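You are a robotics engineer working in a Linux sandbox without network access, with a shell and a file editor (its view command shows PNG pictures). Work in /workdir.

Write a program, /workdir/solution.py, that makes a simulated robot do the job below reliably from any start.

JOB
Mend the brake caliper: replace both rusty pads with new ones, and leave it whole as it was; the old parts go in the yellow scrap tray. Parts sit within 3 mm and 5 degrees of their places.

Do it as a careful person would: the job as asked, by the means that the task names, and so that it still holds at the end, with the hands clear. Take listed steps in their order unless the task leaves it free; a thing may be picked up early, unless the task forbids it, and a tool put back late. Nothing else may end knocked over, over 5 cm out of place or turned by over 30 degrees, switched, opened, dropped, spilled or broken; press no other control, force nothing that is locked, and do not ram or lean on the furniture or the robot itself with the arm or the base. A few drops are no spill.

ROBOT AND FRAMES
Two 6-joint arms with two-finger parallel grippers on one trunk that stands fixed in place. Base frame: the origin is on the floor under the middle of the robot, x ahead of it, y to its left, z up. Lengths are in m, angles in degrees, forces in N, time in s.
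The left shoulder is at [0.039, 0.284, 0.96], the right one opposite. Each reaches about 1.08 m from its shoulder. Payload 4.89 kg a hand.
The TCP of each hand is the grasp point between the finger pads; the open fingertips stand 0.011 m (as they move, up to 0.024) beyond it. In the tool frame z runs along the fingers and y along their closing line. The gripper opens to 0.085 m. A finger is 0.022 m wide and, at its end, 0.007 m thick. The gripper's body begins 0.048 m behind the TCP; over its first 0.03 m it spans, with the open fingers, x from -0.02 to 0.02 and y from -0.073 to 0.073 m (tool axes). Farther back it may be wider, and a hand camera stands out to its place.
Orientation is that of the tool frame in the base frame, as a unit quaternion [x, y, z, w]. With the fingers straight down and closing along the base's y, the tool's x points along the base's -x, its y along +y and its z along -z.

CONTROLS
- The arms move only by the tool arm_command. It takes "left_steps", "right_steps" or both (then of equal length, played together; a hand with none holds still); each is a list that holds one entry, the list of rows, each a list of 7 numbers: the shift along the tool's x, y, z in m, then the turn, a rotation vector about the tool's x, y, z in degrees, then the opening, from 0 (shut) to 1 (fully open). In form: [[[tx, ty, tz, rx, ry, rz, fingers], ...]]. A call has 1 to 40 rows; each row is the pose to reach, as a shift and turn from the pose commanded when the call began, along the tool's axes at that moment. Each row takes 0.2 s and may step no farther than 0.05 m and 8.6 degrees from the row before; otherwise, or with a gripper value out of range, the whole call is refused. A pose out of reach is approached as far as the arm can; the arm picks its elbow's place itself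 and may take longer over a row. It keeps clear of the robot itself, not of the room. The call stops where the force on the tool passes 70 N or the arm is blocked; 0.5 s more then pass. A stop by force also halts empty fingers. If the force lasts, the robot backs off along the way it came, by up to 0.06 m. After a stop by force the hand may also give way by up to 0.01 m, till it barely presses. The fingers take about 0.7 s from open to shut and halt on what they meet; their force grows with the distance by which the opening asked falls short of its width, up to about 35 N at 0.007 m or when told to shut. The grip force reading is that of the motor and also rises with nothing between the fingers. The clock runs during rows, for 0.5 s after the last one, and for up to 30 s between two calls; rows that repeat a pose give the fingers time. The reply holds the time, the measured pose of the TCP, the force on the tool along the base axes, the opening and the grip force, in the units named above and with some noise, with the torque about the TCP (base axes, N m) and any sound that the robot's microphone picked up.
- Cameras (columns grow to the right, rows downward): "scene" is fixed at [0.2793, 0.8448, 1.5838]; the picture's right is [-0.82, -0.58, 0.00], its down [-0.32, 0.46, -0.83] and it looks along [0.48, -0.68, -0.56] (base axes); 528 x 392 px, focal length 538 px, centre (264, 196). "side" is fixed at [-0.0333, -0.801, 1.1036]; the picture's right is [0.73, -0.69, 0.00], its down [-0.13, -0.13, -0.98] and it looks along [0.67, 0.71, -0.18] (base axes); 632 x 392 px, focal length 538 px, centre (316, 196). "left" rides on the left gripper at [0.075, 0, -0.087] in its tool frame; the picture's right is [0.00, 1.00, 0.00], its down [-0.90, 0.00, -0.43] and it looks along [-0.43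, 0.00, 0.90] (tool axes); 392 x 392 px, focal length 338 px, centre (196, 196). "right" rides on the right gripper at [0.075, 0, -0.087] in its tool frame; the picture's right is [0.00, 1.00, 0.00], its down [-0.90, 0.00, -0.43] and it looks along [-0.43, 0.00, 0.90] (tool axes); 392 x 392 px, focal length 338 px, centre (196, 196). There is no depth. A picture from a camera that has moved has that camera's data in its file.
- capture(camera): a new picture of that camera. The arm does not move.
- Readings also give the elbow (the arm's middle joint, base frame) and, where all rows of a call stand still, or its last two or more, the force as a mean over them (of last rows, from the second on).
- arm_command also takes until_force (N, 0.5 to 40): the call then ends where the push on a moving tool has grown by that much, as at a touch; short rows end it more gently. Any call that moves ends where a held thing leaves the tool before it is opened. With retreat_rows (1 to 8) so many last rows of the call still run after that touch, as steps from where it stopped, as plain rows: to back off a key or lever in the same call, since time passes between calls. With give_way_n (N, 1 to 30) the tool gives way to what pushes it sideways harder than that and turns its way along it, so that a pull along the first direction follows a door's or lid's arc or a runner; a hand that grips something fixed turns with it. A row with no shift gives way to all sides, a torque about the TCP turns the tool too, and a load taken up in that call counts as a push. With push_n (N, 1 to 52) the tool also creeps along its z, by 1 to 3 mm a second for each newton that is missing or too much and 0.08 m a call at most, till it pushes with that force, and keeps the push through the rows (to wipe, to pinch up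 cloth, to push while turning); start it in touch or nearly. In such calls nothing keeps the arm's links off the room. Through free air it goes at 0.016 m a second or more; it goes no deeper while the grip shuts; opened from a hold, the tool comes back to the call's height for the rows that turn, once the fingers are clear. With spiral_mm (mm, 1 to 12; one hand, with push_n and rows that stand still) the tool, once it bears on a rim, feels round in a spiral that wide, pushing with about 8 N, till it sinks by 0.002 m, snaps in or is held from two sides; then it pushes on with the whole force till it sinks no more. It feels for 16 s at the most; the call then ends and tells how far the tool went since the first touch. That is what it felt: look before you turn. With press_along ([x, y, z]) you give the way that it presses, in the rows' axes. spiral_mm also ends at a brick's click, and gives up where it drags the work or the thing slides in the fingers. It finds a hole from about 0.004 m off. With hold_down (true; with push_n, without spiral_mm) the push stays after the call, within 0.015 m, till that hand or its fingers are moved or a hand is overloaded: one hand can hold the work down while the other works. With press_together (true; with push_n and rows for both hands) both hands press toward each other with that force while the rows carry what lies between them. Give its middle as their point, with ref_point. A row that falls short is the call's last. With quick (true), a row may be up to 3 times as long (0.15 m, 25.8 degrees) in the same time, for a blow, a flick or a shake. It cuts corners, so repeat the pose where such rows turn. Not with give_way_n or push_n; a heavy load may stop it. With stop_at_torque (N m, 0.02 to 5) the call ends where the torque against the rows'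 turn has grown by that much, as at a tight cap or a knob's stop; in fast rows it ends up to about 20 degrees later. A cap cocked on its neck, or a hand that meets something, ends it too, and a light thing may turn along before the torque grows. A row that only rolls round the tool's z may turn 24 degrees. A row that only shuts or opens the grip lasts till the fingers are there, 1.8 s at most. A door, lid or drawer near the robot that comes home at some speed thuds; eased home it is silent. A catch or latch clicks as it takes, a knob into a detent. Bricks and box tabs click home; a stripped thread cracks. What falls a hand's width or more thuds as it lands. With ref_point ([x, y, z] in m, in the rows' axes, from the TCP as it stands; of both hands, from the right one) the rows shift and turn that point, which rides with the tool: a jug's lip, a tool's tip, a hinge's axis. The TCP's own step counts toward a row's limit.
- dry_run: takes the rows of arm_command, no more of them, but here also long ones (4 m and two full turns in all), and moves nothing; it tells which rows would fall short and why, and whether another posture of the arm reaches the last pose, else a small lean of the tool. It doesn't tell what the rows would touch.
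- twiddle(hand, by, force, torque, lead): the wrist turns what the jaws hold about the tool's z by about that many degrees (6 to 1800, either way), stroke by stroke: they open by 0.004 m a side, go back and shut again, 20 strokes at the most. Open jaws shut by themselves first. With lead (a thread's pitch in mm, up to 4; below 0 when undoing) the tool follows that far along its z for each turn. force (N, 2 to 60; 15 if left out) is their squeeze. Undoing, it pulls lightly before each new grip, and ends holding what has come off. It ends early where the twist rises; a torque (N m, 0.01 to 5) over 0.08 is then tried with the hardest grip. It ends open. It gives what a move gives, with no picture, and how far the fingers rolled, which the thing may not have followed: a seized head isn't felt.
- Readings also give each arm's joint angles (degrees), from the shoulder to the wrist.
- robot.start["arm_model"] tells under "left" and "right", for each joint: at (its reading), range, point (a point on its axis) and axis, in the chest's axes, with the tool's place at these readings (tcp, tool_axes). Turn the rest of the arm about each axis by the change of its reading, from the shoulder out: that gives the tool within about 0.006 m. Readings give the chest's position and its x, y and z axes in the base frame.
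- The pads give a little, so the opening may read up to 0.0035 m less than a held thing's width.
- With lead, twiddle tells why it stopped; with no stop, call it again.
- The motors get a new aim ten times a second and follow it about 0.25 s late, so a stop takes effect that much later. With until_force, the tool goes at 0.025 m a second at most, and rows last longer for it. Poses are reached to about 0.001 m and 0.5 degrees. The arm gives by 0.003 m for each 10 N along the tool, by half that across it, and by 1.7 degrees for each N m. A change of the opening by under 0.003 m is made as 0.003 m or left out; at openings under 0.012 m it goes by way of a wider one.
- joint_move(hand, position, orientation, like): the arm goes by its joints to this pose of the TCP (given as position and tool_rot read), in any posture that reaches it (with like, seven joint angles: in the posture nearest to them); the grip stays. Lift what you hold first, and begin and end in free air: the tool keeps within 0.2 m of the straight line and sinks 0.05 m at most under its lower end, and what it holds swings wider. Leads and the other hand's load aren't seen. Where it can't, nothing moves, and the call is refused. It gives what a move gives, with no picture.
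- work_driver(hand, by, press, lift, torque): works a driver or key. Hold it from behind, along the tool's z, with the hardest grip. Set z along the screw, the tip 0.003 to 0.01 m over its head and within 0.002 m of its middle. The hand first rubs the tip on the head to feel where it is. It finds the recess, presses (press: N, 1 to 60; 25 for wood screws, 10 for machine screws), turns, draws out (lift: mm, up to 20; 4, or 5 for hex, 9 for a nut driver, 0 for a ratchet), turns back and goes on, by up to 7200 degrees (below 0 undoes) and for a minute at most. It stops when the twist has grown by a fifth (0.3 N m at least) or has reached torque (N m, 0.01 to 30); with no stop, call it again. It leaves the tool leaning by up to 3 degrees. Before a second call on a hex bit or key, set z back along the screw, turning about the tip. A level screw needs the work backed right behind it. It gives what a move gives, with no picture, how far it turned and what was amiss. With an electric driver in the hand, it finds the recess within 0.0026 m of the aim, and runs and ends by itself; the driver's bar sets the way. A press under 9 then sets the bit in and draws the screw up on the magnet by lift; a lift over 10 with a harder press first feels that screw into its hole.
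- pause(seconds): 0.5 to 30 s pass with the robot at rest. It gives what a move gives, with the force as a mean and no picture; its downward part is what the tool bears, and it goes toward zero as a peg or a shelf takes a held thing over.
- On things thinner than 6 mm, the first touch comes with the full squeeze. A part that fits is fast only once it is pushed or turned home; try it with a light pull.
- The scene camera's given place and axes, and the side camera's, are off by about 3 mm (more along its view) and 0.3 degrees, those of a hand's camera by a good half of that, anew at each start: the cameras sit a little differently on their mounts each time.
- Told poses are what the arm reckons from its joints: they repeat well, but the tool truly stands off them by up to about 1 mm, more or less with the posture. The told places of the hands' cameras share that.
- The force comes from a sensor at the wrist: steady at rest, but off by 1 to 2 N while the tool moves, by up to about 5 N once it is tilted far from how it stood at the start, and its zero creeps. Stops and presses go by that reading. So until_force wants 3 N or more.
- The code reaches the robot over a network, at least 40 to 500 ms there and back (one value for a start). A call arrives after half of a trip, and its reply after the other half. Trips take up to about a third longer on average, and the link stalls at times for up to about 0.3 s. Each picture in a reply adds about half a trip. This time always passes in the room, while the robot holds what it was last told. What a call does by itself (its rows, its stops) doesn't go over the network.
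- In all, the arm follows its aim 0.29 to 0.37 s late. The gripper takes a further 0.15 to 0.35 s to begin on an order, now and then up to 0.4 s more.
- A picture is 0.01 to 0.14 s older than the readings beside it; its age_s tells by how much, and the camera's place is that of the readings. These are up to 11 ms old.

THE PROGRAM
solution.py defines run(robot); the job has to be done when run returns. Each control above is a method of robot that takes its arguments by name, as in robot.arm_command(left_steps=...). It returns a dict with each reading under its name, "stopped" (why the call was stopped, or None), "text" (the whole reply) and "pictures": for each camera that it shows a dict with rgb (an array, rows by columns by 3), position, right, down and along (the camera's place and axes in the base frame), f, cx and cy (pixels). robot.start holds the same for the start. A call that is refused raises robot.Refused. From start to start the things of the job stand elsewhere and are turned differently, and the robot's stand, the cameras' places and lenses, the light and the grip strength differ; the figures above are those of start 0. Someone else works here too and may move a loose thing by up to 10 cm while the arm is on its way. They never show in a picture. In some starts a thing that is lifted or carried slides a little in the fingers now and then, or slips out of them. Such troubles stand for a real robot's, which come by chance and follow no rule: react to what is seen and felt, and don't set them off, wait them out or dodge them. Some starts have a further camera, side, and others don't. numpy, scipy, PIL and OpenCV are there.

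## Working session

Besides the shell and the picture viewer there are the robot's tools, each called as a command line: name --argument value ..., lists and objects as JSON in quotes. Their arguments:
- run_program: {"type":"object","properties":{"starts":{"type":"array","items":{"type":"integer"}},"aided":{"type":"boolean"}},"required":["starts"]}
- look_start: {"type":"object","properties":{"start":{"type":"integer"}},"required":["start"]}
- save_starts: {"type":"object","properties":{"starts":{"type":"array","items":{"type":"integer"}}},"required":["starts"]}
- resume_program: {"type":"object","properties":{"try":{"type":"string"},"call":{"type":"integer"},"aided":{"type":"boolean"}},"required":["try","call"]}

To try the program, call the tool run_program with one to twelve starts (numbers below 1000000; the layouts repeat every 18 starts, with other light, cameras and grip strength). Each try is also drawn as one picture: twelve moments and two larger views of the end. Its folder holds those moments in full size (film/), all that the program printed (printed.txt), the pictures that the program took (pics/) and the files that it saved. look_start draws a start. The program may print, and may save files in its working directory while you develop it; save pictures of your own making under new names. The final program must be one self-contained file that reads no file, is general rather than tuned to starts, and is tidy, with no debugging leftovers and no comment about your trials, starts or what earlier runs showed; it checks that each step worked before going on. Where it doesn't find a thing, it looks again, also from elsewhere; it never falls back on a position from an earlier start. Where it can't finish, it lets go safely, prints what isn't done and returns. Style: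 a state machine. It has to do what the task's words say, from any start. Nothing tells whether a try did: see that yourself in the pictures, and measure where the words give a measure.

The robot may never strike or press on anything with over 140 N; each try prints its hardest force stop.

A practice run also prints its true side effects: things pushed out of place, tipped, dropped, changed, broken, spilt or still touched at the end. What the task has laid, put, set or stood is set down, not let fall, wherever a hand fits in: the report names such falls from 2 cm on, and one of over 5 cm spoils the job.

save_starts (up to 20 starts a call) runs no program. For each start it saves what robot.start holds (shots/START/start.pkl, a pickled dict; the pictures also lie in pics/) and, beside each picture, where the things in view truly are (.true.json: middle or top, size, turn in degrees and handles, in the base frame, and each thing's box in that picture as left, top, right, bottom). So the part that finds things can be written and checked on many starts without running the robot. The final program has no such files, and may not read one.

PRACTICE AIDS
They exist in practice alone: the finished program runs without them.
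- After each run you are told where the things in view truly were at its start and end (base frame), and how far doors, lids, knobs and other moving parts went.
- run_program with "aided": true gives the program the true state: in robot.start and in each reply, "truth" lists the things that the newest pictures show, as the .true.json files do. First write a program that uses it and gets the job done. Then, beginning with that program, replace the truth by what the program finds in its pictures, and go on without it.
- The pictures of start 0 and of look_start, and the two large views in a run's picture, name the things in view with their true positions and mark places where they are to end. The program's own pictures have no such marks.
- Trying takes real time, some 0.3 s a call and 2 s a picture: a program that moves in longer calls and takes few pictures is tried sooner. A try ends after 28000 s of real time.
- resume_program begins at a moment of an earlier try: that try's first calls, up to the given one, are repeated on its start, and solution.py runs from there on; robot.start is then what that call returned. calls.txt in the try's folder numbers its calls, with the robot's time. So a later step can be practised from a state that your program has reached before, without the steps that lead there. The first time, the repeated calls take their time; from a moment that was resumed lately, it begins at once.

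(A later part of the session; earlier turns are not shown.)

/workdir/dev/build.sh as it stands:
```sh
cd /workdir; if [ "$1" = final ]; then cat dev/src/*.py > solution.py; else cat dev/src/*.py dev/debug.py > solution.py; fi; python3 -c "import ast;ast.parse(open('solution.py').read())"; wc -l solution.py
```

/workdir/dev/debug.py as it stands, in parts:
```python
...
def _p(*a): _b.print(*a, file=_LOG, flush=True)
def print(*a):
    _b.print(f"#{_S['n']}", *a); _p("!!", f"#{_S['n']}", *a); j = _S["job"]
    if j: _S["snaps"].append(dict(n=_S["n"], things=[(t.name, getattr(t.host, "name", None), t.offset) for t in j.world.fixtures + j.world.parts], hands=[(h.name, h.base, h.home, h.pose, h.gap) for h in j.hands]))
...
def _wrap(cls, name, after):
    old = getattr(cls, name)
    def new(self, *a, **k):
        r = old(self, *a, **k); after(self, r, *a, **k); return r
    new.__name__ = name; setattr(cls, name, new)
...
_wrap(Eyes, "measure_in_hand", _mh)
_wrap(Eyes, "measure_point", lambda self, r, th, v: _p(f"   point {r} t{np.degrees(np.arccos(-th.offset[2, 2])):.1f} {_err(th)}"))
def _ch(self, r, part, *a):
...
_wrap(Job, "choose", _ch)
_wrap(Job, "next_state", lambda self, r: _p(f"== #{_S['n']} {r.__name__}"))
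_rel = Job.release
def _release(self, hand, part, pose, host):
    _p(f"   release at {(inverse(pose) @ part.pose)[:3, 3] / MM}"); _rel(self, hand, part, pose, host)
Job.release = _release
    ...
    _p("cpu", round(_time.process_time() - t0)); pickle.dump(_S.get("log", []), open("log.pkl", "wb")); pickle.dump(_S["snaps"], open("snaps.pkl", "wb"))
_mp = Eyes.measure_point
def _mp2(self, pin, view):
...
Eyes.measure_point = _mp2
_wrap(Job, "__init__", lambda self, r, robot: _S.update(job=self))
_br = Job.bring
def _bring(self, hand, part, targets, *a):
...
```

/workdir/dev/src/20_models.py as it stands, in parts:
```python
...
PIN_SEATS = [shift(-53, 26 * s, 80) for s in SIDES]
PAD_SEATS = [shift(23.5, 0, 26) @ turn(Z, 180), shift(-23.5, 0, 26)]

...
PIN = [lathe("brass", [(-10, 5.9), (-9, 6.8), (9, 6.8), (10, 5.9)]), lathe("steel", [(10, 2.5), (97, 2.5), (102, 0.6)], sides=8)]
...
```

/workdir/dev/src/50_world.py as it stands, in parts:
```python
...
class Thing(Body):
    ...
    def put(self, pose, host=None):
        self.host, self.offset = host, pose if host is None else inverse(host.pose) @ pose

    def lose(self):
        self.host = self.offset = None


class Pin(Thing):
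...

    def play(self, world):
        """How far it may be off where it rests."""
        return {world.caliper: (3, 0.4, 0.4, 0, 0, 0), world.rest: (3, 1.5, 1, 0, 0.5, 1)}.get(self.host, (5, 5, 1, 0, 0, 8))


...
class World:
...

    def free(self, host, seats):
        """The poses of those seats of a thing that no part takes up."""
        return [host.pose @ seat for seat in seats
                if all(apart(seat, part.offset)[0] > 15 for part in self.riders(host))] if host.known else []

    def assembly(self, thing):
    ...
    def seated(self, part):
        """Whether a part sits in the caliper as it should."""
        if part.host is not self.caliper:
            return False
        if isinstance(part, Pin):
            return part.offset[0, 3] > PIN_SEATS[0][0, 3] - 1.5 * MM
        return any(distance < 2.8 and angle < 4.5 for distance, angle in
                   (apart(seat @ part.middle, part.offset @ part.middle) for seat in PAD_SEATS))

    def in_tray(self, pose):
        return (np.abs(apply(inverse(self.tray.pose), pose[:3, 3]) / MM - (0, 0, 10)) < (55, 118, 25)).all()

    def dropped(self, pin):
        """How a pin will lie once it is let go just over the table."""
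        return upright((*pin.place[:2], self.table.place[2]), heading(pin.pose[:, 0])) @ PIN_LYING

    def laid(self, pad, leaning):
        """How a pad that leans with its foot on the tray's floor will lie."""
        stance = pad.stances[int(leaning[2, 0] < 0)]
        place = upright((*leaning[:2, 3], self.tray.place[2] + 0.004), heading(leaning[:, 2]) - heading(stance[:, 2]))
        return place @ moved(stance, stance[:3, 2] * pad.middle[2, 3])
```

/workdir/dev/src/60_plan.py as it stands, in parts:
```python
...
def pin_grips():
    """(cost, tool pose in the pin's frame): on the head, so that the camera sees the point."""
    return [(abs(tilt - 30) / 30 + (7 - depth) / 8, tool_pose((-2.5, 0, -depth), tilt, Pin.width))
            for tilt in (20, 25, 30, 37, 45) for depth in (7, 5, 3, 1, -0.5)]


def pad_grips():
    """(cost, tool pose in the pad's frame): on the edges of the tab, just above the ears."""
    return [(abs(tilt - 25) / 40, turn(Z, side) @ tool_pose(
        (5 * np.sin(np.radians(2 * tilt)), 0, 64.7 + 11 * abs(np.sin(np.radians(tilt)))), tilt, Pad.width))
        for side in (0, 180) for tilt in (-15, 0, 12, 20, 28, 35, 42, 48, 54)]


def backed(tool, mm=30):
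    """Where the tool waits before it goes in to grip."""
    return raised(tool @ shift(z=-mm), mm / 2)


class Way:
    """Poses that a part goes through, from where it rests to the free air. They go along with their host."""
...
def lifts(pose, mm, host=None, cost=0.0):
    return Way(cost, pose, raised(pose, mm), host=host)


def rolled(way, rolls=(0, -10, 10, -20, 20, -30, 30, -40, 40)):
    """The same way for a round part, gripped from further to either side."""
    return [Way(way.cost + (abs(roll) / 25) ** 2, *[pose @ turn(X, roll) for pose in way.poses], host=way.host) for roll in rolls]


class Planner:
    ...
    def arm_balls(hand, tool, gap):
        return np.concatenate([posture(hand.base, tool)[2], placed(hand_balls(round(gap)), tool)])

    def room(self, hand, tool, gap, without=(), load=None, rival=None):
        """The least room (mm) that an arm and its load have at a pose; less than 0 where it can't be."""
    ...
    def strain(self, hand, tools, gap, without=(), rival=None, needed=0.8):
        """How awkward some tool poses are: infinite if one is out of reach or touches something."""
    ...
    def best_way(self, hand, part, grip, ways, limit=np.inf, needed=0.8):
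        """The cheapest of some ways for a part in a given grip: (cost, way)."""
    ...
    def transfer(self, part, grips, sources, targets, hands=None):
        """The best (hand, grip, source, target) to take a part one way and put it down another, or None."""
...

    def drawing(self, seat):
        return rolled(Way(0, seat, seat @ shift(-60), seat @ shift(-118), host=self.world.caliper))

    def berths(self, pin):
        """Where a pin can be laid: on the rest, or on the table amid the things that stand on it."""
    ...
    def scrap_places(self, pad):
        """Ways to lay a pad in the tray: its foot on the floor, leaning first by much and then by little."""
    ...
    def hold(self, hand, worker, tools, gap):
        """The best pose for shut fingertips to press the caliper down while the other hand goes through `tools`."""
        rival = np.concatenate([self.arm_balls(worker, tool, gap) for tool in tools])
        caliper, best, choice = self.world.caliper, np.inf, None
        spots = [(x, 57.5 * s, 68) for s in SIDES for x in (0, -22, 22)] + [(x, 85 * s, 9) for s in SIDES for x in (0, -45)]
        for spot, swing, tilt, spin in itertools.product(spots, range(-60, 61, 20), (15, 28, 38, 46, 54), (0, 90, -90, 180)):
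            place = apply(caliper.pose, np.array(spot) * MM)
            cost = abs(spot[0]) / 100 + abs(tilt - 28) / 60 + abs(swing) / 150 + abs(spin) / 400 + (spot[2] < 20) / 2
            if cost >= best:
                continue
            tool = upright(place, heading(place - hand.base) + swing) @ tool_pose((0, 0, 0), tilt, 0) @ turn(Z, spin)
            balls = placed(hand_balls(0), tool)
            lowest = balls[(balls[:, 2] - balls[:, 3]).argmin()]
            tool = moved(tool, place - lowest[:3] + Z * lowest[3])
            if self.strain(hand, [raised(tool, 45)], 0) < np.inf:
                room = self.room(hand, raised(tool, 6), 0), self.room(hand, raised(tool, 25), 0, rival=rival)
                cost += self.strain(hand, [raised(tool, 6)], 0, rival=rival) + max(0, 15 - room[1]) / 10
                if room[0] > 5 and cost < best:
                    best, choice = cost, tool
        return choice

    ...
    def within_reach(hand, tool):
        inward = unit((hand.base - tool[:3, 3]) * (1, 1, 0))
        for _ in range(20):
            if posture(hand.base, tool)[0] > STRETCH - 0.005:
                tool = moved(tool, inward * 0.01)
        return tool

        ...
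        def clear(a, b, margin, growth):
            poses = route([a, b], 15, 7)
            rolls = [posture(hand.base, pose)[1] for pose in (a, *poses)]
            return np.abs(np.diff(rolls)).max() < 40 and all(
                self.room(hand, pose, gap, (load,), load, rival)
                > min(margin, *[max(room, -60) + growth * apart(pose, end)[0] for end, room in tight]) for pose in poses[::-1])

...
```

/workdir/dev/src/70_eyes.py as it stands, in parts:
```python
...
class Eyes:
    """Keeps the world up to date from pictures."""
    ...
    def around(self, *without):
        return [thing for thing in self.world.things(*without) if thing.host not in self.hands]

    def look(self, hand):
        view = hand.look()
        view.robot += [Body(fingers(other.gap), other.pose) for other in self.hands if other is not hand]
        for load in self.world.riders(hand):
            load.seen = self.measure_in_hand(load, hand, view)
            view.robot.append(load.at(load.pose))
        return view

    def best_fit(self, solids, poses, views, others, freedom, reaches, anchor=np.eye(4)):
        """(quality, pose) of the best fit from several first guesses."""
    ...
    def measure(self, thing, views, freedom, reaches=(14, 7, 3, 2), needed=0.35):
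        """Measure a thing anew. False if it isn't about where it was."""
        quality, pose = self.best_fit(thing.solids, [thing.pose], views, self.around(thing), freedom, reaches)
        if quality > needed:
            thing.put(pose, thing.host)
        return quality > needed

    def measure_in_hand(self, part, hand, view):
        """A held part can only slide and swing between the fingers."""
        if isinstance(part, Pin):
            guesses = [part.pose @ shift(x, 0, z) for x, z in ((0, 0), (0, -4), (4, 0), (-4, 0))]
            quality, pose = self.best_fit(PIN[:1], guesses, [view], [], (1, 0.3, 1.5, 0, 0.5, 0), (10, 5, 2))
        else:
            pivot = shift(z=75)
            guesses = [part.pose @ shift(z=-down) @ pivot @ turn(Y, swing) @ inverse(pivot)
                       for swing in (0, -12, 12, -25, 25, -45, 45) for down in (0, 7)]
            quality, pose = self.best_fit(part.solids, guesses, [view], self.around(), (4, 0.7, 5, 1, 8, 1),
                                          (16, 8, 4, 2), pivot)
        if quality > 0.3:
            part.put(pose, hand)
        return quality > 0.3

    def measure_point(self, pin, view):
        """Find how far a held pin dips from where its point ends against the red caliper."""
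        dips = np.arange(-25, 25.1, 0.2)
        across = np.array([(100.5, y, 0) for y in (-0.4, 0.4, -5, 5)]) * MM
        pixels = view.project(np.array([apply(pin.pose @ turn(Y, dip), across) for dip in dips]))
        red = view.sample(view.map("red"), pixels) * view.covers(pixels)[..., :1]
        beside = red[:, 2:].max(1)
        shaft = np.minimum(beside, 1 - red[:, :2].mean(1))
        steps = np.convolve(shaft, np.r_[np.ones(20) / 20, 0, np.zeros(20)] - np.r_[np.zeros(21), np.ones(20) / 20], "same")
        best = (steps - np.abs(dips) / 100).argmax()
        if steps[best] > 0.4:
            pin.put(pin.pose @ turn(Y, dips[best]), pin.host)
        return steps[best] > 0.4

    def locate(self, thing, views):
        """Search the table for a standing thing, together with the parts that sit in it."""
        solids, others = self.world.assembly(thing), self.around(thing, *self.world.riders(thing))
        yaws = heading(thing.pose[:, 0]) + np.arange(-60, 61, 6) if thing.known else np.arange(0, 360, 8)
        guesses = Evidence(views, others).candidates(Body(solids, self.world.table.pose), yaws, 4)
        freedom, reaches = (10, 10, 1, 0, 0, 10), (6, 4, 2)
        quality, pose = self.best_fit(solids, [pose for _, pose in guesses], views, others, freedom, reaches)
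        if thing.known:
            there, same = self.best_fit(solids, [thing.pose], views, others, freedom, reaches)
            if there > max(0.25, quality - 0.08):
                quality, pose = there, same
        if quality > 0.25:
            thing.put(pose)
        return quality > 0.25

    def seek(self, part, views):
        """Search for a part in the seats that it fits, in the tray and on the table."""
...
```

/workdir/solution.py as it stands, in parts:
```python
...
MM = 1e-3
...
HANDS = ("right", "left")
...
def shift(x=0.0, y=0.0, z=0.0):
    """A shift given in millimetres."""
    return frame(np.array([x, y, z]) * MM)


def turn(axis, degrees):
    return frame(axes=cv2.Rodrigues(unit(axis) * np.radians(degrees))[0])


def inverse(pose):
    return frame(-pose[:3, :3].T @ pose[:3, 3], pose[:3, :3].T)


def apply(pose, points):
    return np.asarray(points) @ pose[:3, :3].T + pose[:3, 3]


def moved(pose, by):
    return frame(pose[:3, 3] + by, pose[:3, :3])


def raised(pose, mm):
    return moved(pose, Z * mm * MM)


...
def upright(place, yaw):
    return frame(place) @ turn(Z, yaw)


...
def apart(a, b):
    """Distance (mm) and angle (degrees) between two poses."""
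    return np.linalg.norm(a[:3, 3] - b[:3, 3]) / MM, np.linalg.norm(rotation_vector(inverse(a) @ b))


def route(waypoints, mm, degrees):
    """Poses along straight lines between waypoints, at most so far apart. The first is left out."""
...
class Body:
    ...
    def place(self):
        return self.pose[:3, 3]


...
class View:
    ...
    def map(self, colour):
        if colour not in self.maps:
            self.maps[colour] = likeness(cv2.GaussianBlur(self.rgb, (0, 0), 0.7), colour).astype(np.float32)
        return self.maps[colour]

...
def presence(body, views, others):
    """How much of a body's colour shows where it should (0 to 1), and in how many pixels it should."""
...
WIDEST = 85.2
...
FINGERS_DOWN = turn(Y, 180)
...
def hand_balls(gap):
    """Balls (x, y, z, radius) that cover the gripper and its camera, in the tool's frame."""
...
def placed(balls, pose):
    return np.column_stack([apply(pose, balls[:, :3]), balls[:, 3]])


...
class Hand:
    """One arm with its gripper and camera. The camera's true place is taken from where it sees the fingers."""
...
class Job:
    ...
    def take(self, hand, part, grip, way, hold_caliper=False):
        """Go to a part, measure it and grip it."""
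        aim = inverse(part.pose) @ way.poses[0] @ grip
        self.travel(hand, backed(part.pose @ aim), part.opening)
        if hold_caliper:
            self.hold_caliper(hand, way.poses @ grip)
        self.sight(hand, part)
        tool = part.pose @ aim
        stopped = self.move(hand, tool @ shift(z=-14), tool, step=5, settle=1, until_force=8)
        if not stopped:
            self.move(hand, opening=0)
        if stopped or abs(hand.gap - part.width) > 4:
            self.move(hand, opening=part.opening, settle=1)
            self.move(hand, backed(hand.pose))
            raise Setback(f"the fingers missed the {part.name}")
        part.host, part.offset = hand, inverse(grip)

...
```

```bash
cd /workdir && grep -h "release at" runs/009_start{1,2,6,8}/log.txt | awk 'NR>0' | tr -d '\n' | sed 's/   release at //g'; echo; cat > dev/src/80_job.py <<'EOF'


# ---------------------------------------------------------------- the job

STANDING = (4, 4, 2, 0.4, 0.4, 3)
# Where a hand looks from: ahead of its shoulder, inwards and up (m), turned inwards and tilted ahead (degrees).
VANTAGES = [((0.52, 0.22, 0.13, 0, 15), (0.52, 0.22, 0.13, 50, 28)),
            ((0.68, 0.12, 0.12, 25, 12), (0.62, 0.36, 0.12, 10, 22)),
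            ((0.50, 0.02, 0.20, -10, 25), (0.66, 0.26, 0.16, 60, 8))]
MOST_SETBACKS = 6


class Setback(Exception):
    """A step didn't work out. The job looks again and goes on from what it then sees."""


class Job:
    def __init__(self, robot):
        readings = dict(robot.start)
        self.robot, self.world = robot, World()
        self.hands = [Hand(robot, readings, name) for name in HANDS]
        self.planner, self.eyes = Planner(self.world, self.hands), Eyes(self.world, self.hands)
        self.holder = None
        self.setbacks = 0

    # ---- the state machine

    def run(self):
        state = self.survey
        while state:
            try:
                state = state()
            except (Setback, self.robot.Refused) as setback:
                print(f"{state.__name__}: {setback}")
                self.setbacks += 1
                state = self.survey if self.setbacks < MOST_SETBACKS else None

    def next_state(self, all_done=None):
        """The step that is due, judged by where the parts are."""
        world = self.world
        pads_to_change = any(p.host is not world.tray for p in world.old_pads) or not all(map(world.seated, world.new_pads))
        if pads_to_change and any(pin.host in (world.caliper, *self.hands) for pin in world.pins):
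            return self.draw_pin
        if any(pad.host is not world.tray for pad in world.old_pads):
            return self.scrap_pad
        if pads_to_change:
            return self.fit_pad
        if not all(map(world.seated, world.pins)):
            return self.push_pin
        return all_done or self.survey

    def survey(self):
        """Look over the table, and find every thing anew."""
        world, views = self.world, []
        self.let_go_of_caliper()
        for vantages in VANTAGES:
            for hand in self.hands:
                views += self.look_around(hand, vantages)
            missing = self.eyes.take_stock(views)
            if not missing:
                return self.next_state(self.finish)
        raise Setback(f"the {missing.name} isn't to be seen")

    def draw_pin(self):
        world, planner = self.world, self.planner
        pin = self.held(world.pins)
        if not pin:
            pin = next(pin for pin in world.pins if pin.host is world.caliper)
            hand, grip, way, _ = self.choose(pin, pin_grips(), planner.drawing(pin.pose), planner.berths(pin))
            self.take(hand, pin, grip, way)
            for pose in way.poses[1:]:
                if self.move(hand, pose @ grip, step=5, settle=0, until_force=40):
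                    self.release(hand, pin, pin.pose, world.caliper)
                    raise Setback("the pin doesn't come out")
        hand = pin.host
        way = self.bring(hand, pin, lambda: planner.berths(pin))
        self.move(hand, raised(way.poses[0], -3) @ inverse(pin.offset), step=4, until_force=3)
        self.release(hand, pin, way.poses[0] if way.host else world.dropped(pin), way.host)
        self.sight(hand, pin)
        self.let_go_of_caliper()
        return self.next_state()

    def scrap_pad(self):
        world, planner = self.world, self.planner
        pad = self.held(world.old_pads)
        if not pad:
            pad = next(pad for pad in world.old_pads[::-1] if pad.host is not world.tray)
            self.lift(pad, planner.scrap_places(pad))
        hand = pad.host
        low, steep, _ = self.bring(hand, pad, lambda: planner.scrap_places(pad)).poses
        self.move(hand, steep @ inverse(pad.offset), step=5, settle=0, until_force=5)
        self.move(hand, low @ inverse(pad.offset), step=4, until_force=25)
        self.release(hand, pad, world.laid(pad, steep), world.tray)
        self.sight(hand, pad)
        return self.next_state()

    def fit_pad(self):
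        world, planner = self.world, self.planner
        pad = self.held(world.new_pads)
        if not pad:
            pad = next(pad for pad in world.new_pads if not world.seated(pad))
            self.lift(pad, planner.pad_seats(pad))
        hand = pad.host
        seat = self.bring(hand, pad, lambda: planner.pad_seats(pad)).poses[0]
        for across in (0, -2, 2):
            self.move(hand, seat @ shift(across, 0, 68) @ inverse(pad.offset), step=8)
            self.move(hand, seat @ shift(across, 0, -5) @ inverse(pad.offset), step=4, until_force=7)
            if pad.place[2] - seat[2, 3] < 4 * MM:
                self.release(hand, pad, seat, world.caliper)
                self.sight(hand, pad)
                return self.next_state()
            self.move(hand, moved(hand.pose, Z * (seat[2, 3] + 0.075 - pad.place[2])), step=8)
            self.eyes.look(hand)
        raise Setback("the pad catches on its way in")

    def push_pin(self):
        world, planner = self.world, self.planner
        pin = self.held(world.pins)
        if not pin:
            pin = min((pin for pin in world.pins if not world.seated(pin)), key=lambda pin: pin.host is not world.caliper)
            if pin.host is world.caliper:
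                ways = planner.drawing(pin.pose)
                hand, grip, way, _ = self.choose(pin, pin_grips(), ways, ways)
                self.take(hand, pin, grip, way)
                return self.press_home(hand, pin, way.poses[0])
            hand, grip, way, _ = self.choose(pin, pin_grips(), rolled(lifts(pin.pose, 30, pin.host), (0, -12, 12)), planner.pin_seats())
            self.take(hand, pin, grip, way)
            self.move(hand, raised(hand.pose, 30), step=8, settle=0)
        hand = pin.host
        way = self.bring(hand, pin, planner.pin_seats)
        self.hold_caliper(hand, way.poses @ inverse(pin.offset))
        seat = way.poses[0]
        for dip in (0, 2.5, -2.5, 5, -5):
            grip = turn(Y, -dip) @ inverse(pin.offset)
            self.move(hand, seat @ shift(-102) @ grip, step=8)
            self.move(hand, seat @ shift(-52) @ grip, step=4, settle=0, until_force=7)
            if world.standing_out(pin) < 60:
                pin.offset = inverse(grip)
                return self.press_home(hand, pin, seat)
            self.move(hand, seat @ shift(-102) @ grip, step=8, settle=0)
        self.move(hand, way.poses[-1] @ grip, step=8)
        raise Setback("the pin doesn't find its hole")

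    def press_home(self, hand, pin, seat):
        world, grip = self.world, inverse(pin.offset)
        self.move(hand, seat @ shift(-3) @ grip, step=4, settle=0, until_force=40)
        if world.standing_out(pin) > 14:
            self.move(hand, seat @ shift(-118) @ grip, step=5, until_force=40)
            raise Setback("the pin catches on its way in")
        self.move(hand, seat @ shift(12) @ grip, step=2, settle=0, until_force=12)
        self.release(hand, pin, seat, world.caliper)
        self.sight(hand, pin)
        self.let_go_of_caliper()
        return self.next_state()

    def finish(self):
        for hand in self.hands:
            self.park(hand)
        print("Both pads are changed.")

    # ---- steps that the states share

    def held(self, parts):
        return next((part for part in parts if part.host in self.hands), None)

    def choose(self, part, grips, sources, targets):
        choice = self.planner.transfer(part, grips, sources, targets)
        if not choice:
            raise Setback(f"no hand can take the {part.name} to its place")
        return choice

    def move(self, hand, *waypoints, **options):
        """Move a hand and notice if its load slips out. Tells why the robot stopped, if it did."""
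        stopped, load = hand.move(*waypoints, **options), self.world.load(hand)
        if load and hand.gap < 3:
            load.lose()
            raise Setback(f"the {load.name} slipped out of the fingers")
        return stopped

    def travel(self, hand, goal, opening=None):
        """Go through free air. On the last stretch, down among the things, feel for obstacles."""
        load, gap = self.world.load(hand), hand.gap if opening is None else opening
        path = self.planner.path(hand, goal, gap)
        if not path:
            raise Setback("no clear path")
        step = 25 if load else 45
        poses = route([hand.pose, *np.repeat(path, 2, axis=0)], step, 7)
        free = max((k + 1 for k, pose in enumerate(poses) if self.planner.height(pose, gap, load) > 0.12), default=0)
        stopped = free and self.move(hand, *poses[:free], step=step, settle=1, opening=opening)
        if not stopped and poses[free:]:
            stopped = self.move(hand, *poses[free:], step=10, settle=1, opening=opening, until_force=10)
        if stopped:
            self.move(hand, raised(hand.pose, 30))
            raise Setback("the arm met something on its way")

    def park(self, hand):
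        if apart(hand.pose, hand.home)[0] > 30 and hand is not self.holder and not self.world.load(hand):
            self.travel(hand, hand.home)

    def look_around(self, hand, vantages):
        """Pictures of the table. A hand with a load stays over it."""
        if self.world.load(hand):
            self.travel(hand, self.planner.within_reach(hand, raised(hand.pose, max(0, 1000 - hand.pose[2, 3] / MM))))
            return [self.eyes.look(hand)]
        views = []
        self.park(self.planner.other(hand))
        for ahead, inwards, up, swing, tilt in vantages:
            goal = upright(hand.base + (ahead, -inwards * hand.side, up), -swing * hand.side) @ turn(Y, -tilt) @ FINGERS_DOWN
            other = self.planner.other(hand)
            if self.planner.room(hand, goal, WIDEST, rival=self.planner.arm_balls(other, other.pose, other.gap)) > 15:
                self.travel(hand, goal)
                if hand.opening < WIDEST - 1:
                    self.move(hand, opening=WIDEST, settle=1)
                views.append(self.eyes.look(hand))
        return views

    def sight(self, hand, part):
        """Measure a resting part, and the thing that it rests in, from close by."""
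        view, host = self.eyes.look(hand), part.host
        if host is self.world.caliper and not self.eyes.measure(host, [view], STANDING):
            raise Setback(f"the {host.name} isn't where it was")
        if not self.eyes.measure(part, [view], part.play(self.world), needed=0.25):
            part.lose()
            raise Setback(f"the {part.name} isn't where it should be")

    def take(self, hand, part, grip, way):
        """Go to a part, measure it and grip it. For a pin in the caliper, the other hand holds that down."""
        aim = inverse(part.pose) @ way.poses[0] @ grip
        self.park(self.planner.other(hand))
        if isinstance(part, Pin) and part.host is self.world.caliper:
            self.travel(hand, raised(way.poses[-1] @ grip, 35), part.opening)
            self.watch_caliper(hand)
            self.hold_caliper(hand, [*way.poses @ grip, backed(part.pose @ aim)])
        self.travel(hand, backed(part.pose @ aim), part.opening)
        self.sight(hand, part)
        tool = part.pose @ aim
        stopped = self.move(hand, tool @ shift(z=-14), tool, step=5, settle=1, until_force=8)
        if not stopped:
            self.move(hand, opening=0)
        if stopped or abs(hand.gap - part.width) > 4:
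            self.move(hand, opening=part.opening, settle=1)
            self.move(hand, backed(hand.pose))
            raise Setback(f"the fingers missed the {part.name}")
        part.host, part.offset = hand, inverse(grip)

    def lift(self, pad, targets):
        """Take a pad in a grip that suits one of its targets, and lift it clear."""
        host, rise = pad.host, 75 if pad.host is self.world.caliper else 35
        hand, grip, way, _ = self.choose(pad, pad_grips(), [lifts(pad.pose, rise, host)], targets)
        self.take(hand, pad, grip, way)
        start = hand.pose
        if self.move(hand, raised(start, rise), step=5, settle=0, until_force=15):
            self.move(hand, start, step=5, until_force=10)
            self.release(hand, pad, pad.pose, host)
            raise Setback("the pad doesn't come out")

    def bring(self, hand, part, targets):
        """Carry a part till it hovers, measured in the fingers, before a place that is measured too."""
        self.park(self.planner.other(hand))
        for tried in range(4):
            ways = targets()
            for way in ways:
                distance, angle = apart(way.poses[-1], part.pose)
                way.cost += tried and min(3, distance / 30 + angle / 10)
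            _, way = self.planner.best_way(hand, part, inverse(part.offset), ways, needed=-1.5)
            if not way:
                raise Setback(f"the {part.name} can't be put in place as it is held")
            distance, angle = apart(way.poses[-1], part.pose)
            if tried and distance < 8 and angle < 5:
                return way
            self.travel(hand, way.poses[-1] @ inverse(part.offset))
            view = self.eyes.look(hand)
            if way.host and not self.eyes.measure(way.host, [view], STANDING, needed=0.25):
                raise Setback(f"the {way.host.name} isn't where it was")
        raise Setback(f"the {part.name} doesn't come to rest before its place")

    def release(self, hand, part, pose, host):
        part.put(pose, host)
        self.move(hand, opening=part.opening, settle=1)
        self.move(hand, hand.pose @ shift(z=-14), backed(hand.pose, 36), step=12)

    def hold_caliper(self, worker, tools):
        """Press the caliper down with the other hand, clear of a worker that has it in view and will go through `tools`."""
        hand, caliper = self.planner.other(worker), self.world.caliper
        tool = self.planner.hold(hand, worker, [*tools, worker.pose], Pin.opening)
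        if tool is None:
            raise Setback("the other hand can't reach the caliper")
        tool = inverse(caliper.pose) @ tool
        self.travel(hand, raised(caliper.pose @ tool, 35), 0)
        self.watch_caliper(worker)
        self.holder = hand
        self.move(hand, raised(caliper.pose @ tool, 18), step=12, settle=0)
        if not self.move(hand, raised(caliper.pose @ tool, -10), step=4, until_force=5) or apart(hand.pose, caliper.pose @ tool)[0] > 7:
            raise Setback("the holding hand missed the caliper")
        self.move(hand, settle=10, push_n=30, hold_down=True, press_along=[float(v) for v in -hand.pose[2, :3]])
        self.watch_caliper(worker)

    def watch_caliper(self, hand):
        if not self.eyes.measure(self.world.caliper, [self.eyes.look(hand)], STANDING, needed=0.25):
            raise Setback("the caliper isn't where it was")

    def let_go_of_caliper(self):
        hand, self.holder = self.holder, None
        if hand:
            self.move(hand, raised(hand.pose, 45), step=12)
            self.park(hand)


def run(robot):
    Job(robot).run()
EOF
python3 - <<'EOF'
s=open('dev/src/20_models.py').read()
s=s.replace("shift(23.5, 0, 26) @ turn(Z, 180), shift(-23.5, 0, 26)","shift(24, 0, 26) @ turn(Z, 180), shift(-24, 0, 26)")
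open('dev/src/20_models.py','w').write(s)

s=open('dev/src/50_world.py').read()
s=s.replace('''    def free(self, host, seats):
        """The poses of those seats of a thing that no part takes up."""
        return [host.pose @ seat for seat in seats
                if all(apart(seat, part.offset)[0] > 15 for part in self.riders(host))] if host.known else []
''','''    def free(self, host, seats, without=None):
        """The poses of those seats of a thing that no part takes up."""
        riders = [part for part in self.riders(host) if part is not without]
        return [host.pose @ seat for seat in seats if not any(part.takes_up(seat) for part in riders)] if host.known else []
''')
s=s.replace('''            return part.offset[0, 3] > PIN_SEATS[0][0, 3] - 1.5 * MM
''','''            return self.standing_out(part) < 1.5
''')
s=s.replace('''    def in_tray(self''','''    def standing_out(self, pin):
        """How far a pin is from being home (mm)."""
        return (PIN_SEATS[0] - inverse(self.caliper.pose) @ pin.pose)[0, 3] / MM

    def in_tray(self''')
s=s.replace('''    def play(self, world):
        """How far it may be off where it rests."""
        return {world.caliper: (3, 0.4''','''    def takes_up(self, seat):
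        return np.linalg.norm((seat - self.offset)[1:3, 3]) < 12 * MM

    def play(self, world):
        """How far it may be off where it rests."""
        return {world.caliper: (3, 0.4''')
s=s.replace('''    def play(self, world):
        """How far it may be off where it rests."""
        return {world.caliper: (1.5''','''    def takes_up(self, seat):
        return np.linalg.norm((seat - self.offset)[:2, 3]) < 15 * MM

    def play(self, world):
        """How far it may be off where it rests."""
        return {world.caliper: (1.5''')
open('dev/src/50_world.py','w').write(s)

s=open('dev/src/60_plan.py').read()
s=s.replace('''    def drawing(self, seat):
        return rolled(Way(0, seat, seat @ shift(-60), seat @ shift(-118), host=self.world.caliper))
''','''    def height(self, tool, gap, load):
        """How high above the table the lowest point of a hand and its load is (m)."""
        balls = np.concatenate([hand_balls(round(gap))] + ([placed(load.balls, load.offset)] if load else []))
        return (apply(tool, balls[:, :3])[:, 2] - balls[:, 3]).min() - self.world.table.place[2]

    def drawing(self, pose):
        """Ways out of the caliper for a pin that sits in it."""
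        caliper = self.world.caliper
        seat = min((caliper.pose @ seat for seat in PIN_SEATS), key=lambda seat: apart(seat, pose)[0])
        return rolled(Way(0, *[seat @ shift(-out) for out in (0, 30, 75, 118)], host=caliper))

    def pin_seats(self):
        return [way for seat in self.world.free(self.world.caliper, PIN_SEATS) for way in self.drawing(seat)]

    def pad_seats(self, pad):
        caliper = self.world.caliper
        return [lifts(seat, 75, caliper, k / 2) for k, seat in enumerate(self.world.free(caliper, PAD_SEATS, pad))]
''')
s=s.replace("if self.strain(hand, [raised(tool, 45)], 0) < np.inf:","if self.strain(hand, [raised(tool, 35)], 0) < np.inf:")
open('dev/src/60_plan.py','w').write(s)

s=open('dev/src/70_eyes.py').read()
a=s.index("    def measure_point"); b=s.index("    def locate")
s=s[:a]+s[b:]
s=s.replace('''            guesses = [part.pose @ shift(x, 0, z) for x, z in ((0, 0), (0, -4), (4, 0), (-4, 0))]
            quality, pose = self.best_fit(PIN[:1], guesses, [view], [], (1, 0.3, 1.5, 0, 0.5, 0), (10, 5, 2))
''','''            quality, pose = self.best_fit(PIN[:1], [part.pose], [view], self.around(), (0, 0, 1.5, 0, 0, 0), (12, 5, 2))
''')
s=s.replace('''        for load in self.world.riders(hand):
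            load.seen = self.measure_in_hand(load, hand, view)
''','''        for load in self.world.riders(hand):
            self.measure_in_hand(load, hand, view)
''')
s+='''
    def take_stock(self, views):
        """Find every thing in some views of the table. Returns one that the job needs and that isn't found, if any."""
        world = self.world
        for thing in world.fixtures:
            if not self.locate(thing, views) and thing in (world.caliper, world.tray, world.rack):
                return thing
        for part in self.around(*world.fixtures):
            shown, pixels = presence(part, views, self.around(part))
            if pixels > 80 and shown < 0.15:
                part.lose()
        return next((part for part in world.parts if not part.known and not self.seek(part, views)), None)
'''
open('dev/src/70_eyes.py','w').write(s)

s=open('dev/debug.py').read()
s=s[:s.index("_br = Job.bring")]
a=s.index("_mp = Eyes.measure_point"); b=s.index('_wrap(Job, "__init__"'); s=s[:a]+s[b:]
s='\n'.join(l for l in s.split('\n') if 'measure_point' not in l)
s=s.replace('lambda self, r: _p(f"== #','lambda self, r, *a: _p(f"== #')
s+='''_pr = presence
def _ts(self, r, views):
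    _p("   stock", [(p.name, "%.2f/%d" % presence(p, views, self.around(p))) for p in self.around(*self.world.fixtures)])
_wrap(Eyes, "take_stock", _ts)
'''
open('dev/debug.py','w').write(s)
EOF
sed -i 's/aim = inverse(part.pose) @ way.poses\[0\] @ grip/aim = frame(axes=(inverse(part.pose) @ way.poses[0])[:3, :3]) @ grip/' dev/src/80_job.py
bash dev/build.sh; python3 -m pyflakes solution.py 2>&1 | head
```

```text
[ 0.1  0.  -2.4][-0.2  0.2 -2.3][ 5.1  0.  -0.1][-1.3 -0.2  0.6][-1.7 -0.8 -0.6][ 0.5  0.7 -0.3][ 5.  0. -1.][ 0.6 -0.5 -0.9][-0.2 -0.1 -1.7][4.5 0.2 0.2][-0.5  0.8  0.4][-1.7  0.2 -0.3][ 0.1 -0.2 -0.1][ 6.  -0.2 -0.9][ 5.6  0.1 -1.1][-0.4  0.2 -2.1][ 0.7  0.2 -2. ][5.1 0.4 0.9][-1.  -0.2  0.5][-1.   0.3 -0.1][-0.7 -0.2 -0.1][ 5.4 -0.6 -0.5][ 5.6 -0.4 -1.3][ 0.1 -0.6 -1.7][ 0.3  0.  -2.2][4.9 0.  0.6][-2.2 -0.   1.5][ 0.8  0.2 -0.2][-1.3 -0.3  0. ][ 3.8 -0.2 -1.1][ 1.1  0.4 -0.5]
1456 solution.py
python3.13: No module named pyflakes
```

run_program --starts '[3,5,9,10,11,12,13,14,15,16,17,22]' --aided true

```text
start 3: the program ran to its end; ended at 649 s after 264 calls; force stops 0; side effects: none; picture: runs/010_start3/film.png
truly, at the start (base frame, m): red caliper middle [0.871, -0.117, 0.784], turned -94.0 degrees; new blue pad middle [0.842, 0.14, 0.787], turned -90.0 degrees; new blue pad middle [0.778, 0.14, 0.787], turned 90.0 degrees; pad pin middle [0.866, -0.09, 0.82], turned -94.0 degrees; pad pin middle [0.862, -0.142, 0.82], turned -94.0 degrees; rusty pad middle [0.894, -0.118, 0.807], turned -94.0 degrees; rusty pad middle [0.849, -0.115, 0.807], turned 86.0 degrees; scrap top [0.703, -0.08, 0.744], turned -90.0 degrees; yellow scrap tray middle [0.703, -0.08, 0.754], turned -90.0 degrees
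truly, at the end (base frame, m): red caliper middle [0.876, -0.119, 0.784], turned -93.0 degrees; new blue pad middle [0.896, -0.12, 0.807], turned -93.0 degrees; new blue pad middle [0.857, -0.117, 0.807], turned 87.0 degrees; pad pin middle [0.871, -0.092, 0.82], turned -92.0 degrees; pad pin middle [0.868, -0.144, 0.82], turned -93.0 degrees; rusty pad middle [0.703, -0.034, 0.748], turned -180.0 degrees; rusty pad middle [0.703, -0.129, 0.748], turned 0.0 degrees; scrap top [0.703, -0.08, 0.744], turned -90.0 degrees
#193 push_pin: the pin isn't where it should be
#217 push_pin: the caliper isn't where it was
#264 Both pads are changed.

start 5: the program ran to its end; ended at 553 s after 214 calls; force stops 0; side effects: none; picture: runs/010_start5/film.png
truly, at the start (base frame, m): red caliper middle [0.901, -0.158, 0.784], turned -120.0 degrees; new blue pad middle [0.842, 0.09, 0.787], turned -90.0 degrees; new blue pad middle [0.778, 0.09, 0.787], turned 90.0 degrees; pad pin middle [0.907, -0.132, 0.82], turned -120.0 degrees; pad pin middle [0.881, -0.177, 0.82], turned -120.0 degrees; rusty pad middle [0.92, -0.17, 0.807], turned -120.0 degrees; rusty pad middle [0.881, -0.147, 0.807], turned 60.0 degrees; scrap top [0.703, -0.13, 0.744], turned -90.0 degrees; yellow scrap tray middle [0.703, -0.13, 0.754], turned -90.0 degrees
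truly, at the end (base frame, m): red caliper middle [0.902, -0.159, 0.784], turned -120.0 degrees; new blue pad middle [0.919, -0.169, 0.807], turned -120.0 degrees; new blue pad middle [0.885, -0.149, 0.807], turned 60.0 degrees; pad pin middle [0.91, -0.133, 0.82], turned -120.0 degrees; pad pin middle [0.883, -0.178, 0.82], turned -120.0 degrees; rusty pad middle [0.703, -0.081, 0.748], turned 0.0 degrees; rusty pad middle [0.702, -0.189, 0.748], turned -179.0 degrees; scrap top [0.703, -0.13, 0.744], turned -90.0 degrees
#167 push_pin: the pin isn't where it should be
#214 Both pads are changed.

start 9: the program ran to its end; ended at 964 s after 409 calls; force stops 0; side effects: none; picture: runs/010_start9/film.png
truly, at the start (base frame, m): red caliper middle [0.905, -0.09, 0.784], turned -97.0 degrees; new blue pad middle [0.842, 0.19, 0.787], turned -90.0 degrees; new blue pad middle [0.778, 0.19, 0.787], turned 90.0 degrees; pad pin middle [0.901, -0.063, 0.82], turned -97.0 degrees; pad pin middle [0.895, -0.115, 0.82], turned -97.0 degrees; rusty pad middle [0.927, -0.093, 0.807], turned -97.0 degrees; rusty pad middle [0.883, -0.087, 0.807], turned 83.0 degrees; scrap top [0.703, -0.03, 0.744], turned -90.0 degrees; yellow scrap tray middle [0.703, -0.03, 0.754], turned -90.0 degrees
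truly, at the end (base frame, m): red caliper middle [0.912, -0.09, 0.784], turned -97.0 degrees; new blue pad middle [0.93, -0.093, 0.807], turned -97.0 degrees; new blue pad middle [0.893, -0.088, 0.807], turned 84.0 degrees; pad pin middle [0.906, -0.064, 0.82], turned -97.0 degrees; pad pin middle [0.9, -0.115, 0.82], turned -97.0 degrees; rusty pad middle [0.704, 0.017, 0.748], turned -180.0 degrees; rusty pad middle [0.703, -0.079, 0.748], turned 0.0 degrees; scrap top [0.703, -0.03, 0.744], turned -90.0 degrees
#169 push_pin: the pin isn't where it should be
#202 push_pin: the pin isn't where it should be
#339 push_pin: the pin isn't where it should be
#409 Both pads are changed.

start 10: the program ran to its end; ended at 540 s after 190 calls; force stops 0; side effects: none; picture: runs/010_start10/film.png
truly, at the start (base frame, m): red caliper middle [0.939, -0.186, 0.784], turned -85.0 degrees; new blue pad middle [0.842, 0.09, 0.787], turned -90.0 degrees; new blue pad middle [0.778, 0.09, 0.787], turned 90.0 degrees; pad pin middle [0.93, -0.161, 0.82], turned -85.0 degrees; pad pin middle [0.934, -0.213, 0.82], turned -85.0 degrees; rusty pad middle [0.962, -0.184, 0.807], turned -85.0 degrees; rusty pad middle [0.917, -0.188, 0.807], turned 95.0 degrees; scrap top [0.703, -0.13, 0.744], turned -90.0 degrees; yellow scrap tray middle [0.703, -0.13, 0.754], turned -90.0 degrees
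truly, at the end (base frame, m): red caliper middle [0.941, -0.187, 0.784], turned -85.0 degrees; new blue pad middle [0.961, -0.185, 0.807], turned -85.0 degrees; new blue pad middle [0.922, -0.188, 0.807], turned 94.0 degrees; pad pin middle [0.932, -0.161, 0.82], turned -85.0 degrees; pad pin middle [0.936, -0.213, 0.82], turned -85.0 degrees; rusty pad middle [0.702, -0.179, 0.748], turned 180.0 degrees; rusty pad middle [0.703, -0.083, 0.748], turned 0.0 degrees; scrap top [0.703, -0.13, 0.744], turned -90.0 degrees
#190 Both pads are changed.

start 11: the program ran to its end; ended at 533 s after 222 calls; force stops 0; side effects: none; picture: runs/010_start11/film.png
truly, at the start (base frame, m): red caliper middle [0.878, -0.029, 0.784], turned -80.0 degrees; new blue pad middle [0.842, 0.24, 0.787], turned -90.0 degrees; new blue pad middle [0.778, 0.24, 0.787], turned 90.0 degrees; pad pin middle [0.867, -0.004, 0.82], turned -80.0 degrees; pad pin middle [0.876, -0.055, 0.82], turned -80.0 degrees; rusty pad middle [0.901, -0.025, 0.807], turned -80.0 degrees; rusty pad middle [0.856, -0.032, 0.807], turned 100.0 degrees; scrap top [0.703, 0.02, 0.744], turned -90.0 degrees
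truly, at the end (base frame, m): red caliper middle [0.88, -0.028, 0.784], turned -80.0 degrees; new blue pad middle [0.899, -0.025, 0.807], turned -80.0 degrees; new blue pad middle [0.861, -0.032, 0.807], turned 100.0 degrees; pad pin middle [0.869, -0.004, 0.82], turned -80.0 degrees; pad pin middle [0.877, -0.055, 0.82], turned -80.0 degrees; rusty pad middle [0.703, -0.029, 0.748], turned 180.0 degrees; rusty pad middle [0.703, 0.079, 0.748], turned 0.0 degrees; scrap top [0.703, 0.02, 0.744], turned -90.0 degrees
#174 push_pin: the pin isn't where it should be
#222 Both pads are changed.

start 12: the program ran to its end; ended at 524 s after 222 calls; force stops 0; side effects: none; picture: runs/010_start12/film.png
truly, at the start (base frame, m): red caliper middle [0.897, -0.107, 0.784], turned -98.0 degrees; new blue pad middle [0.842, 0.14, 0.787], turned -90.0 degrees; new blue pad middle [0.778, 0.14, 0.787], turned 90.0 degrees; pad pin middle [0.893, -0.08, 0.82], turned -98.0 degrees; pad pin middle [0.886, -0.131, 0.82], turned -98.0 degrees; rusty pad middle [0.919, -0.11, 0.807], turned -98.0 degrees; rusty pad middle [0.875, -0.104, 0.807], turned 82.0 degrees; scrap top [0.703, -0.08, 0.744], turned -90.0 degrees; yellow scrap tray middle [0.703, -0.08, 0.754], turned -90.0 degrees
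truly, at the end (base frame, m): red caliper middle [0.902, -0.107, 0.784], turned -98.0 degrees; new blue pad middle [0.921, -0.109, 0.807], turned -97.0 degrees; new blue pad middle [0.882, -0.104, 0.807], turned 83.0 degrees; pad pin middle [0.897, -0.08, 0.82], turned -98.0 degrees; pad pin middle [0.891, -0.132, 0.82], turned -98.0 degrees; rusty pad middle [0.704, -0.035, 0.748], turned -180.0 degrees; rusty pad middle [0.703, -0.129, 0.748], turned 0.0 degrees; scrap top [0.703, -0.08, 0.744], turned -90.0 degrees
#209 push_pin: the caliper isn't where it was
#222 Both pads are changed.

start 13: the program ran to its end; ended at 587 s after 241 calls; force stops 0; side effects: none; picture: runs/010_start13/film.png
truly, at the start (base frame, m): red caliper middle [0.873, 0.098, 0.784], turned 27.0 degrees; new blue pad middle [0.66, 0.042, 0.787], turned 0.0 degrees; new blue pad middle [0.66, -0.022, 0.787], turned 180.0 degrees; pad pin middle [0.853, 0.08, 0.82], turned 27.0 degrees; pad pin middle [0.899, 0.104, 0.82], turned 27.0 degrees; rusty pad middle [0.863, 0.118, 0.807], turned 27.0 degrees; rusty pad middle [0.883, 0.078, 0.807], turned -153.0 degrees; scrap top [0.88, -0.097, 0.744], turned 0.0 degrees; brake pad leaflet middle [0.707, 0.35, 0.873], turned 3.0 degrees
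truly, at the end (base frame, m): red caliper middle [0.874, 0.098, 0.784], turned 27.0 degrees; new blue pad middle [0.864, 0.115, 0.807], turned 27.0 degrees; new blue pad middle [0.882, 0.081, 0.807], turned -153.0 degrees; pad pin middle [0.9, 0.103, 0.82], turned 27.0 degrees; pad pin middle [0.854, 0.078, 0.82], turned 27.0 degrees; rusty pad middle [0.926, -0.097, 0.748], turned -90.0 degrees; rusty pad middle [0.832, -0.095, 0.748], turned 0.0 degrees; scrap top [0.88, -0.097, 0.744], turned 0.0 degrees; brake pad leaflet middle [0.707, 0.35, 0.873], turned 3.0 degrees
#29 draw_pin: no clear path
#64 draw_pin: no clear path
#200 push_pin: the caliper isn't where it was
#241 Both pads are changed.

start 14: the program ran to its end; ended at 495 s after 203 calls; force stops 0; side effects: none; picture: runs/010_start14/film.png
truly, at the start (base frame, m): red caliper middle [0.924, -0.15, 0.784], turned -98.0 degrees; new blue pad middle [0.842, 0.09, 0.787], turned -90.0 degrees; new blue pad middle [0.778, 0.09, 0.787], turned 90.0 degrees; pad pin middle [0.921, -0.124, 0.82], turned -98.0 degrees; pad pin middle [0.914, -0.175, 0.82], turned -98.0 degrees; rusty pad middle [0.947, -0.153, 0.807], turned -98.0 degrees; rusty pad middle [0.902, -0.147, 0.807], turned 82.0 degrees; scrap top [0.738, -0.098, 0.744], turned -91.0 degrees; yellow scrap tray middle [0.738, -0.098, 0.754], turned -91.0 degrees
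truly, at the end (base frame, m): red caliper middle [0.927, -0.15, 0.784], turned -98.0 degrees; new blue pad middle [0.946, -0.153, 0.807], turned -97.0 degrees; new blue pad middle [0.907, -0.147, 0.807], turned 82.0 degrees; pad pin middle [0.923, -0.124, 0.82], turned -98.0 degrees; pad pin middle [0.916, -0.175, 0.82], turned -98.0 degrees; rusty pad middle [0.738, -0.051, 0.748], turned 180.0 degrees; rusty pad middle [0.737, -0.158, 0.748], turned 179.0 degrees; scrap top [0.738, -0.098, 0.744], turned -91.0 degrees
#203 Both pads are changed.

start 15: the program ran to its end; ended at 436 s after 181 calls; force stops 0; side effects: none; picture: runs/010_start15/film.png
truly, at the start (base frame, m): red caliper middle [0.901, -0.144, 0.784], turned -61.0 degrees; new blue pad middle [0.842, 0.09, 0.787], turned -90.0 degrees; new blue pad middle [0.778, 0.09, 0.787], turned 90.0 degrees; pad pin middle [0.882, -0.125, 0.82], turned -61.0 degrees; pad pin middle [0.908, -0.17, 0.82], turned -61.0 degrees; rusty pad middle [0.921, -0.133, 0.807], turned -61.0 degrees; rusty pad middle [0.882, -0.155, 0.807], turned 119.0 degrees; scrap top [0.703, -0.13, 0.744], turned -90.0 degrees; yellow scrap tray middle [0.703, -0.13, 0.754], turned -90.0 degrees
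truly, at the end (base frame, m): red caliper middle [0.904, -0.144, 0.784], turned -60.0 degrees; new blue pad middle [0.921, -0.134, 0.807], turned -60.0 degrees; new blue pad middle [0.887, -0.153, 0.807], turned 120.0 degrees; pad pin middle [0.884, -0.125, 0.82], turned -60.0 degrees; pad pin middle [0.91, -0.17, 0.82], turned -60.0 degrees; rusty pad middle [0.703, -0.179, 0.748], turned -180.0 degrees; rusty pad middle [0.702, -0.069, 0.748], turned 0.0 degrees; scrap top [0.703, -0.13, 0.744], turned -90.0 degrees
#181 Both pads are changed.

start 16: the program ran to its end; ended at 521 s after 203 calls; force stops 0; side effects: none; picture: runs/010_start16/film.png
truly, at the start (base frame, m): red caliper middle [0.921, -0.113, 0.784], turned -91.0 degrees; new blue pad middle [0.842, 0.14, 0.787], turned -90.0 degrees; new blue pad middle [0.778, 0.14, 0.787], turned 90.0 degrees; pad pin middle [0.914, -0.087, 0.82], turned -91.0 degrees; pad pin middle [0.913, -0.139, 0.82], turned -91.0 degrees; rusty pad middle [0.943, -0.113, 0.807], turned -91.0 degrees; rusty pad middle [0.898, -0.112, 0.807], turned 89.0 degrees; scrap top [0.703, -0.08, 0.744], turned -90.0 degrees; yellow scrap tray middle [0.703, -0.08, 0.754], turned -90.0 degrees
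truly, at the end (base frame, m): red caliper middle [0.922, -0.113, 0.784], turned -91.0 degrees; new blue pad middle [0.942, -0.113, 0.807], turned -91.0 degrees; new blue pad middle [0.902, -0.112, 0.807], turned 89.0 degrees; pad pin middle [0.914, -0.087, 0.82], turned -92.0 degrees; pad pin middle [0.915, -0.139, 0.82], turned -91.0 degrees; rusty pad middle [0.703, -0.033, 0.748], turned 180.0 degrees; rusty pad middle [0.703, -0.128, 0.748], turned 0.0 degrees; scrap top [0.703, -0.08, 0.744], turned -90.0 degrees
#203 Both pads are changed.

start 17: the program ran to its end; ended at 806 s after 326 calls; force stops 0; side effects: none; picture: runs/010_start17/film.png
truly, at the start (base frame, m): red caliper middle [0.9, -0.076, 0.784], turned -106.0 degrees; new blue pad middle [0.842, 0.19, 0.787], turned -90.0 degrees; new blue pad middle [0.778, 0.19, 0.787], turned 90.0 degrees; pad pin middle [0.9, -0.049, 0.82], turned -106.0 degrees; pad pin middle [0.886, -0.099, 0.82], turned -106.0 degrees; rusty pad middle [0.922, -0.082, 0.807], turned -106.0 degrees; rusty pad middle [0.879, -0.07, 0.807], turned 74.0 degrees; scrap top [0.703, -0.03, 0.744], turned -90.0 degrees; yellow scrap tray middle [0.703, -0.03, 0.754], turned -90.0 degrees
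truly, at the end (base frame, m): red caliper middle [0.905, -0.076, 0.784], turned -105.0 degrees; new blue pad middle [0.923, -0.082, 0.807], turned -105.0 degrees; new blue pad middle [0.886, -0.071, 0.807], turned 75.0 degrees; pad pin middle [0.905, -0.049, 0.82], turned -105.0 degrees; pad pin middle [0.891, -0.099, 0.82], turned -105.0 degrees; rusty pad middle [0.703, 0.017, 0.748], turned -180.0 degrees; rusty pad middle [0.703, -0.088, 0.748], turned 180.0 degrees; scrap top [0.703, -0.03, 0.744], turned -90.0 degrees
#113 fit_pad: the pad catches on its way in
#215 push_pin: the pin isn't where it should be
#232 push_pin: the caliper isn't where it was
#256 push_pin: the pin isn't where it should be
#326 Both pads are changed.

start 22: the program ran to its end; ended at 414 s after 165 calls; force stops 0; side effects: none; picture: runs/010_start22/film.png
truly, at the start (base frame, m): red caliper middle [0.874, 0.115, 0.784], turned -17.0 degrees; new blue pad middle [0.66, 0.042, 0.787], turned 0.0 degrees; new blue pad middle [0.66, -0.022, 0.787], turned 180.0 degrees; pad pin middle [0.847, 0.116, 0.82], turned -17.0 degrees; pad pin middle [0.897, 0.101, 0.82], turned -17.0 degrees; rusty pad middle [0.881, 0.137, 0.807], turned -17.0 degrees; rusty pad middle [0.867, 0.094, 0.807], turned 163.0 degrees; scrap top [0.88, -0.097, 0.744], turned 0.0 degrees; brake pad leaflet middle [0.831, 0.365, 0.873], turned 5.0 degrees
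truly, at the end (base frame, m): red caliper middle [0.874, 0.115, 0.784], turned -17.0 degrees; new blue pad middle [0.88, 0.133, 0.807], turned -17.0 degrees; new blue pad middle [0.869, 0.096, 0.807], turned 163.0 degrees; pad pin middle [0.726, 0.187, 0.745], turned 0.0 degrees; pad pin middle [0.75, 0.056, 0.745], turned 55.0 degrees; rusty pad middle [0.832, -0.098, 0.748], turned 180.0 degrees; rusty pad middle [0.927, -0.098, 0.748], turned 0.0 degrees; scrap top [0.88, -0.097, 0.744], turned 0.0 degrees; brake pad leaflet middle [0.831, 0.365, 0.873], turned 5.0 degrees
#30 draw_pin: the pin slipped out of the fingers
#64 draw_pin: the arm met something on its way
#135 push_pin: no hand can take the pin to its place
#145 push_pin: no hand can take the pin to its place
#155 push_pin: no hand can take the pin to its place
#165 push_pin: no hand can take the pin to its place
```

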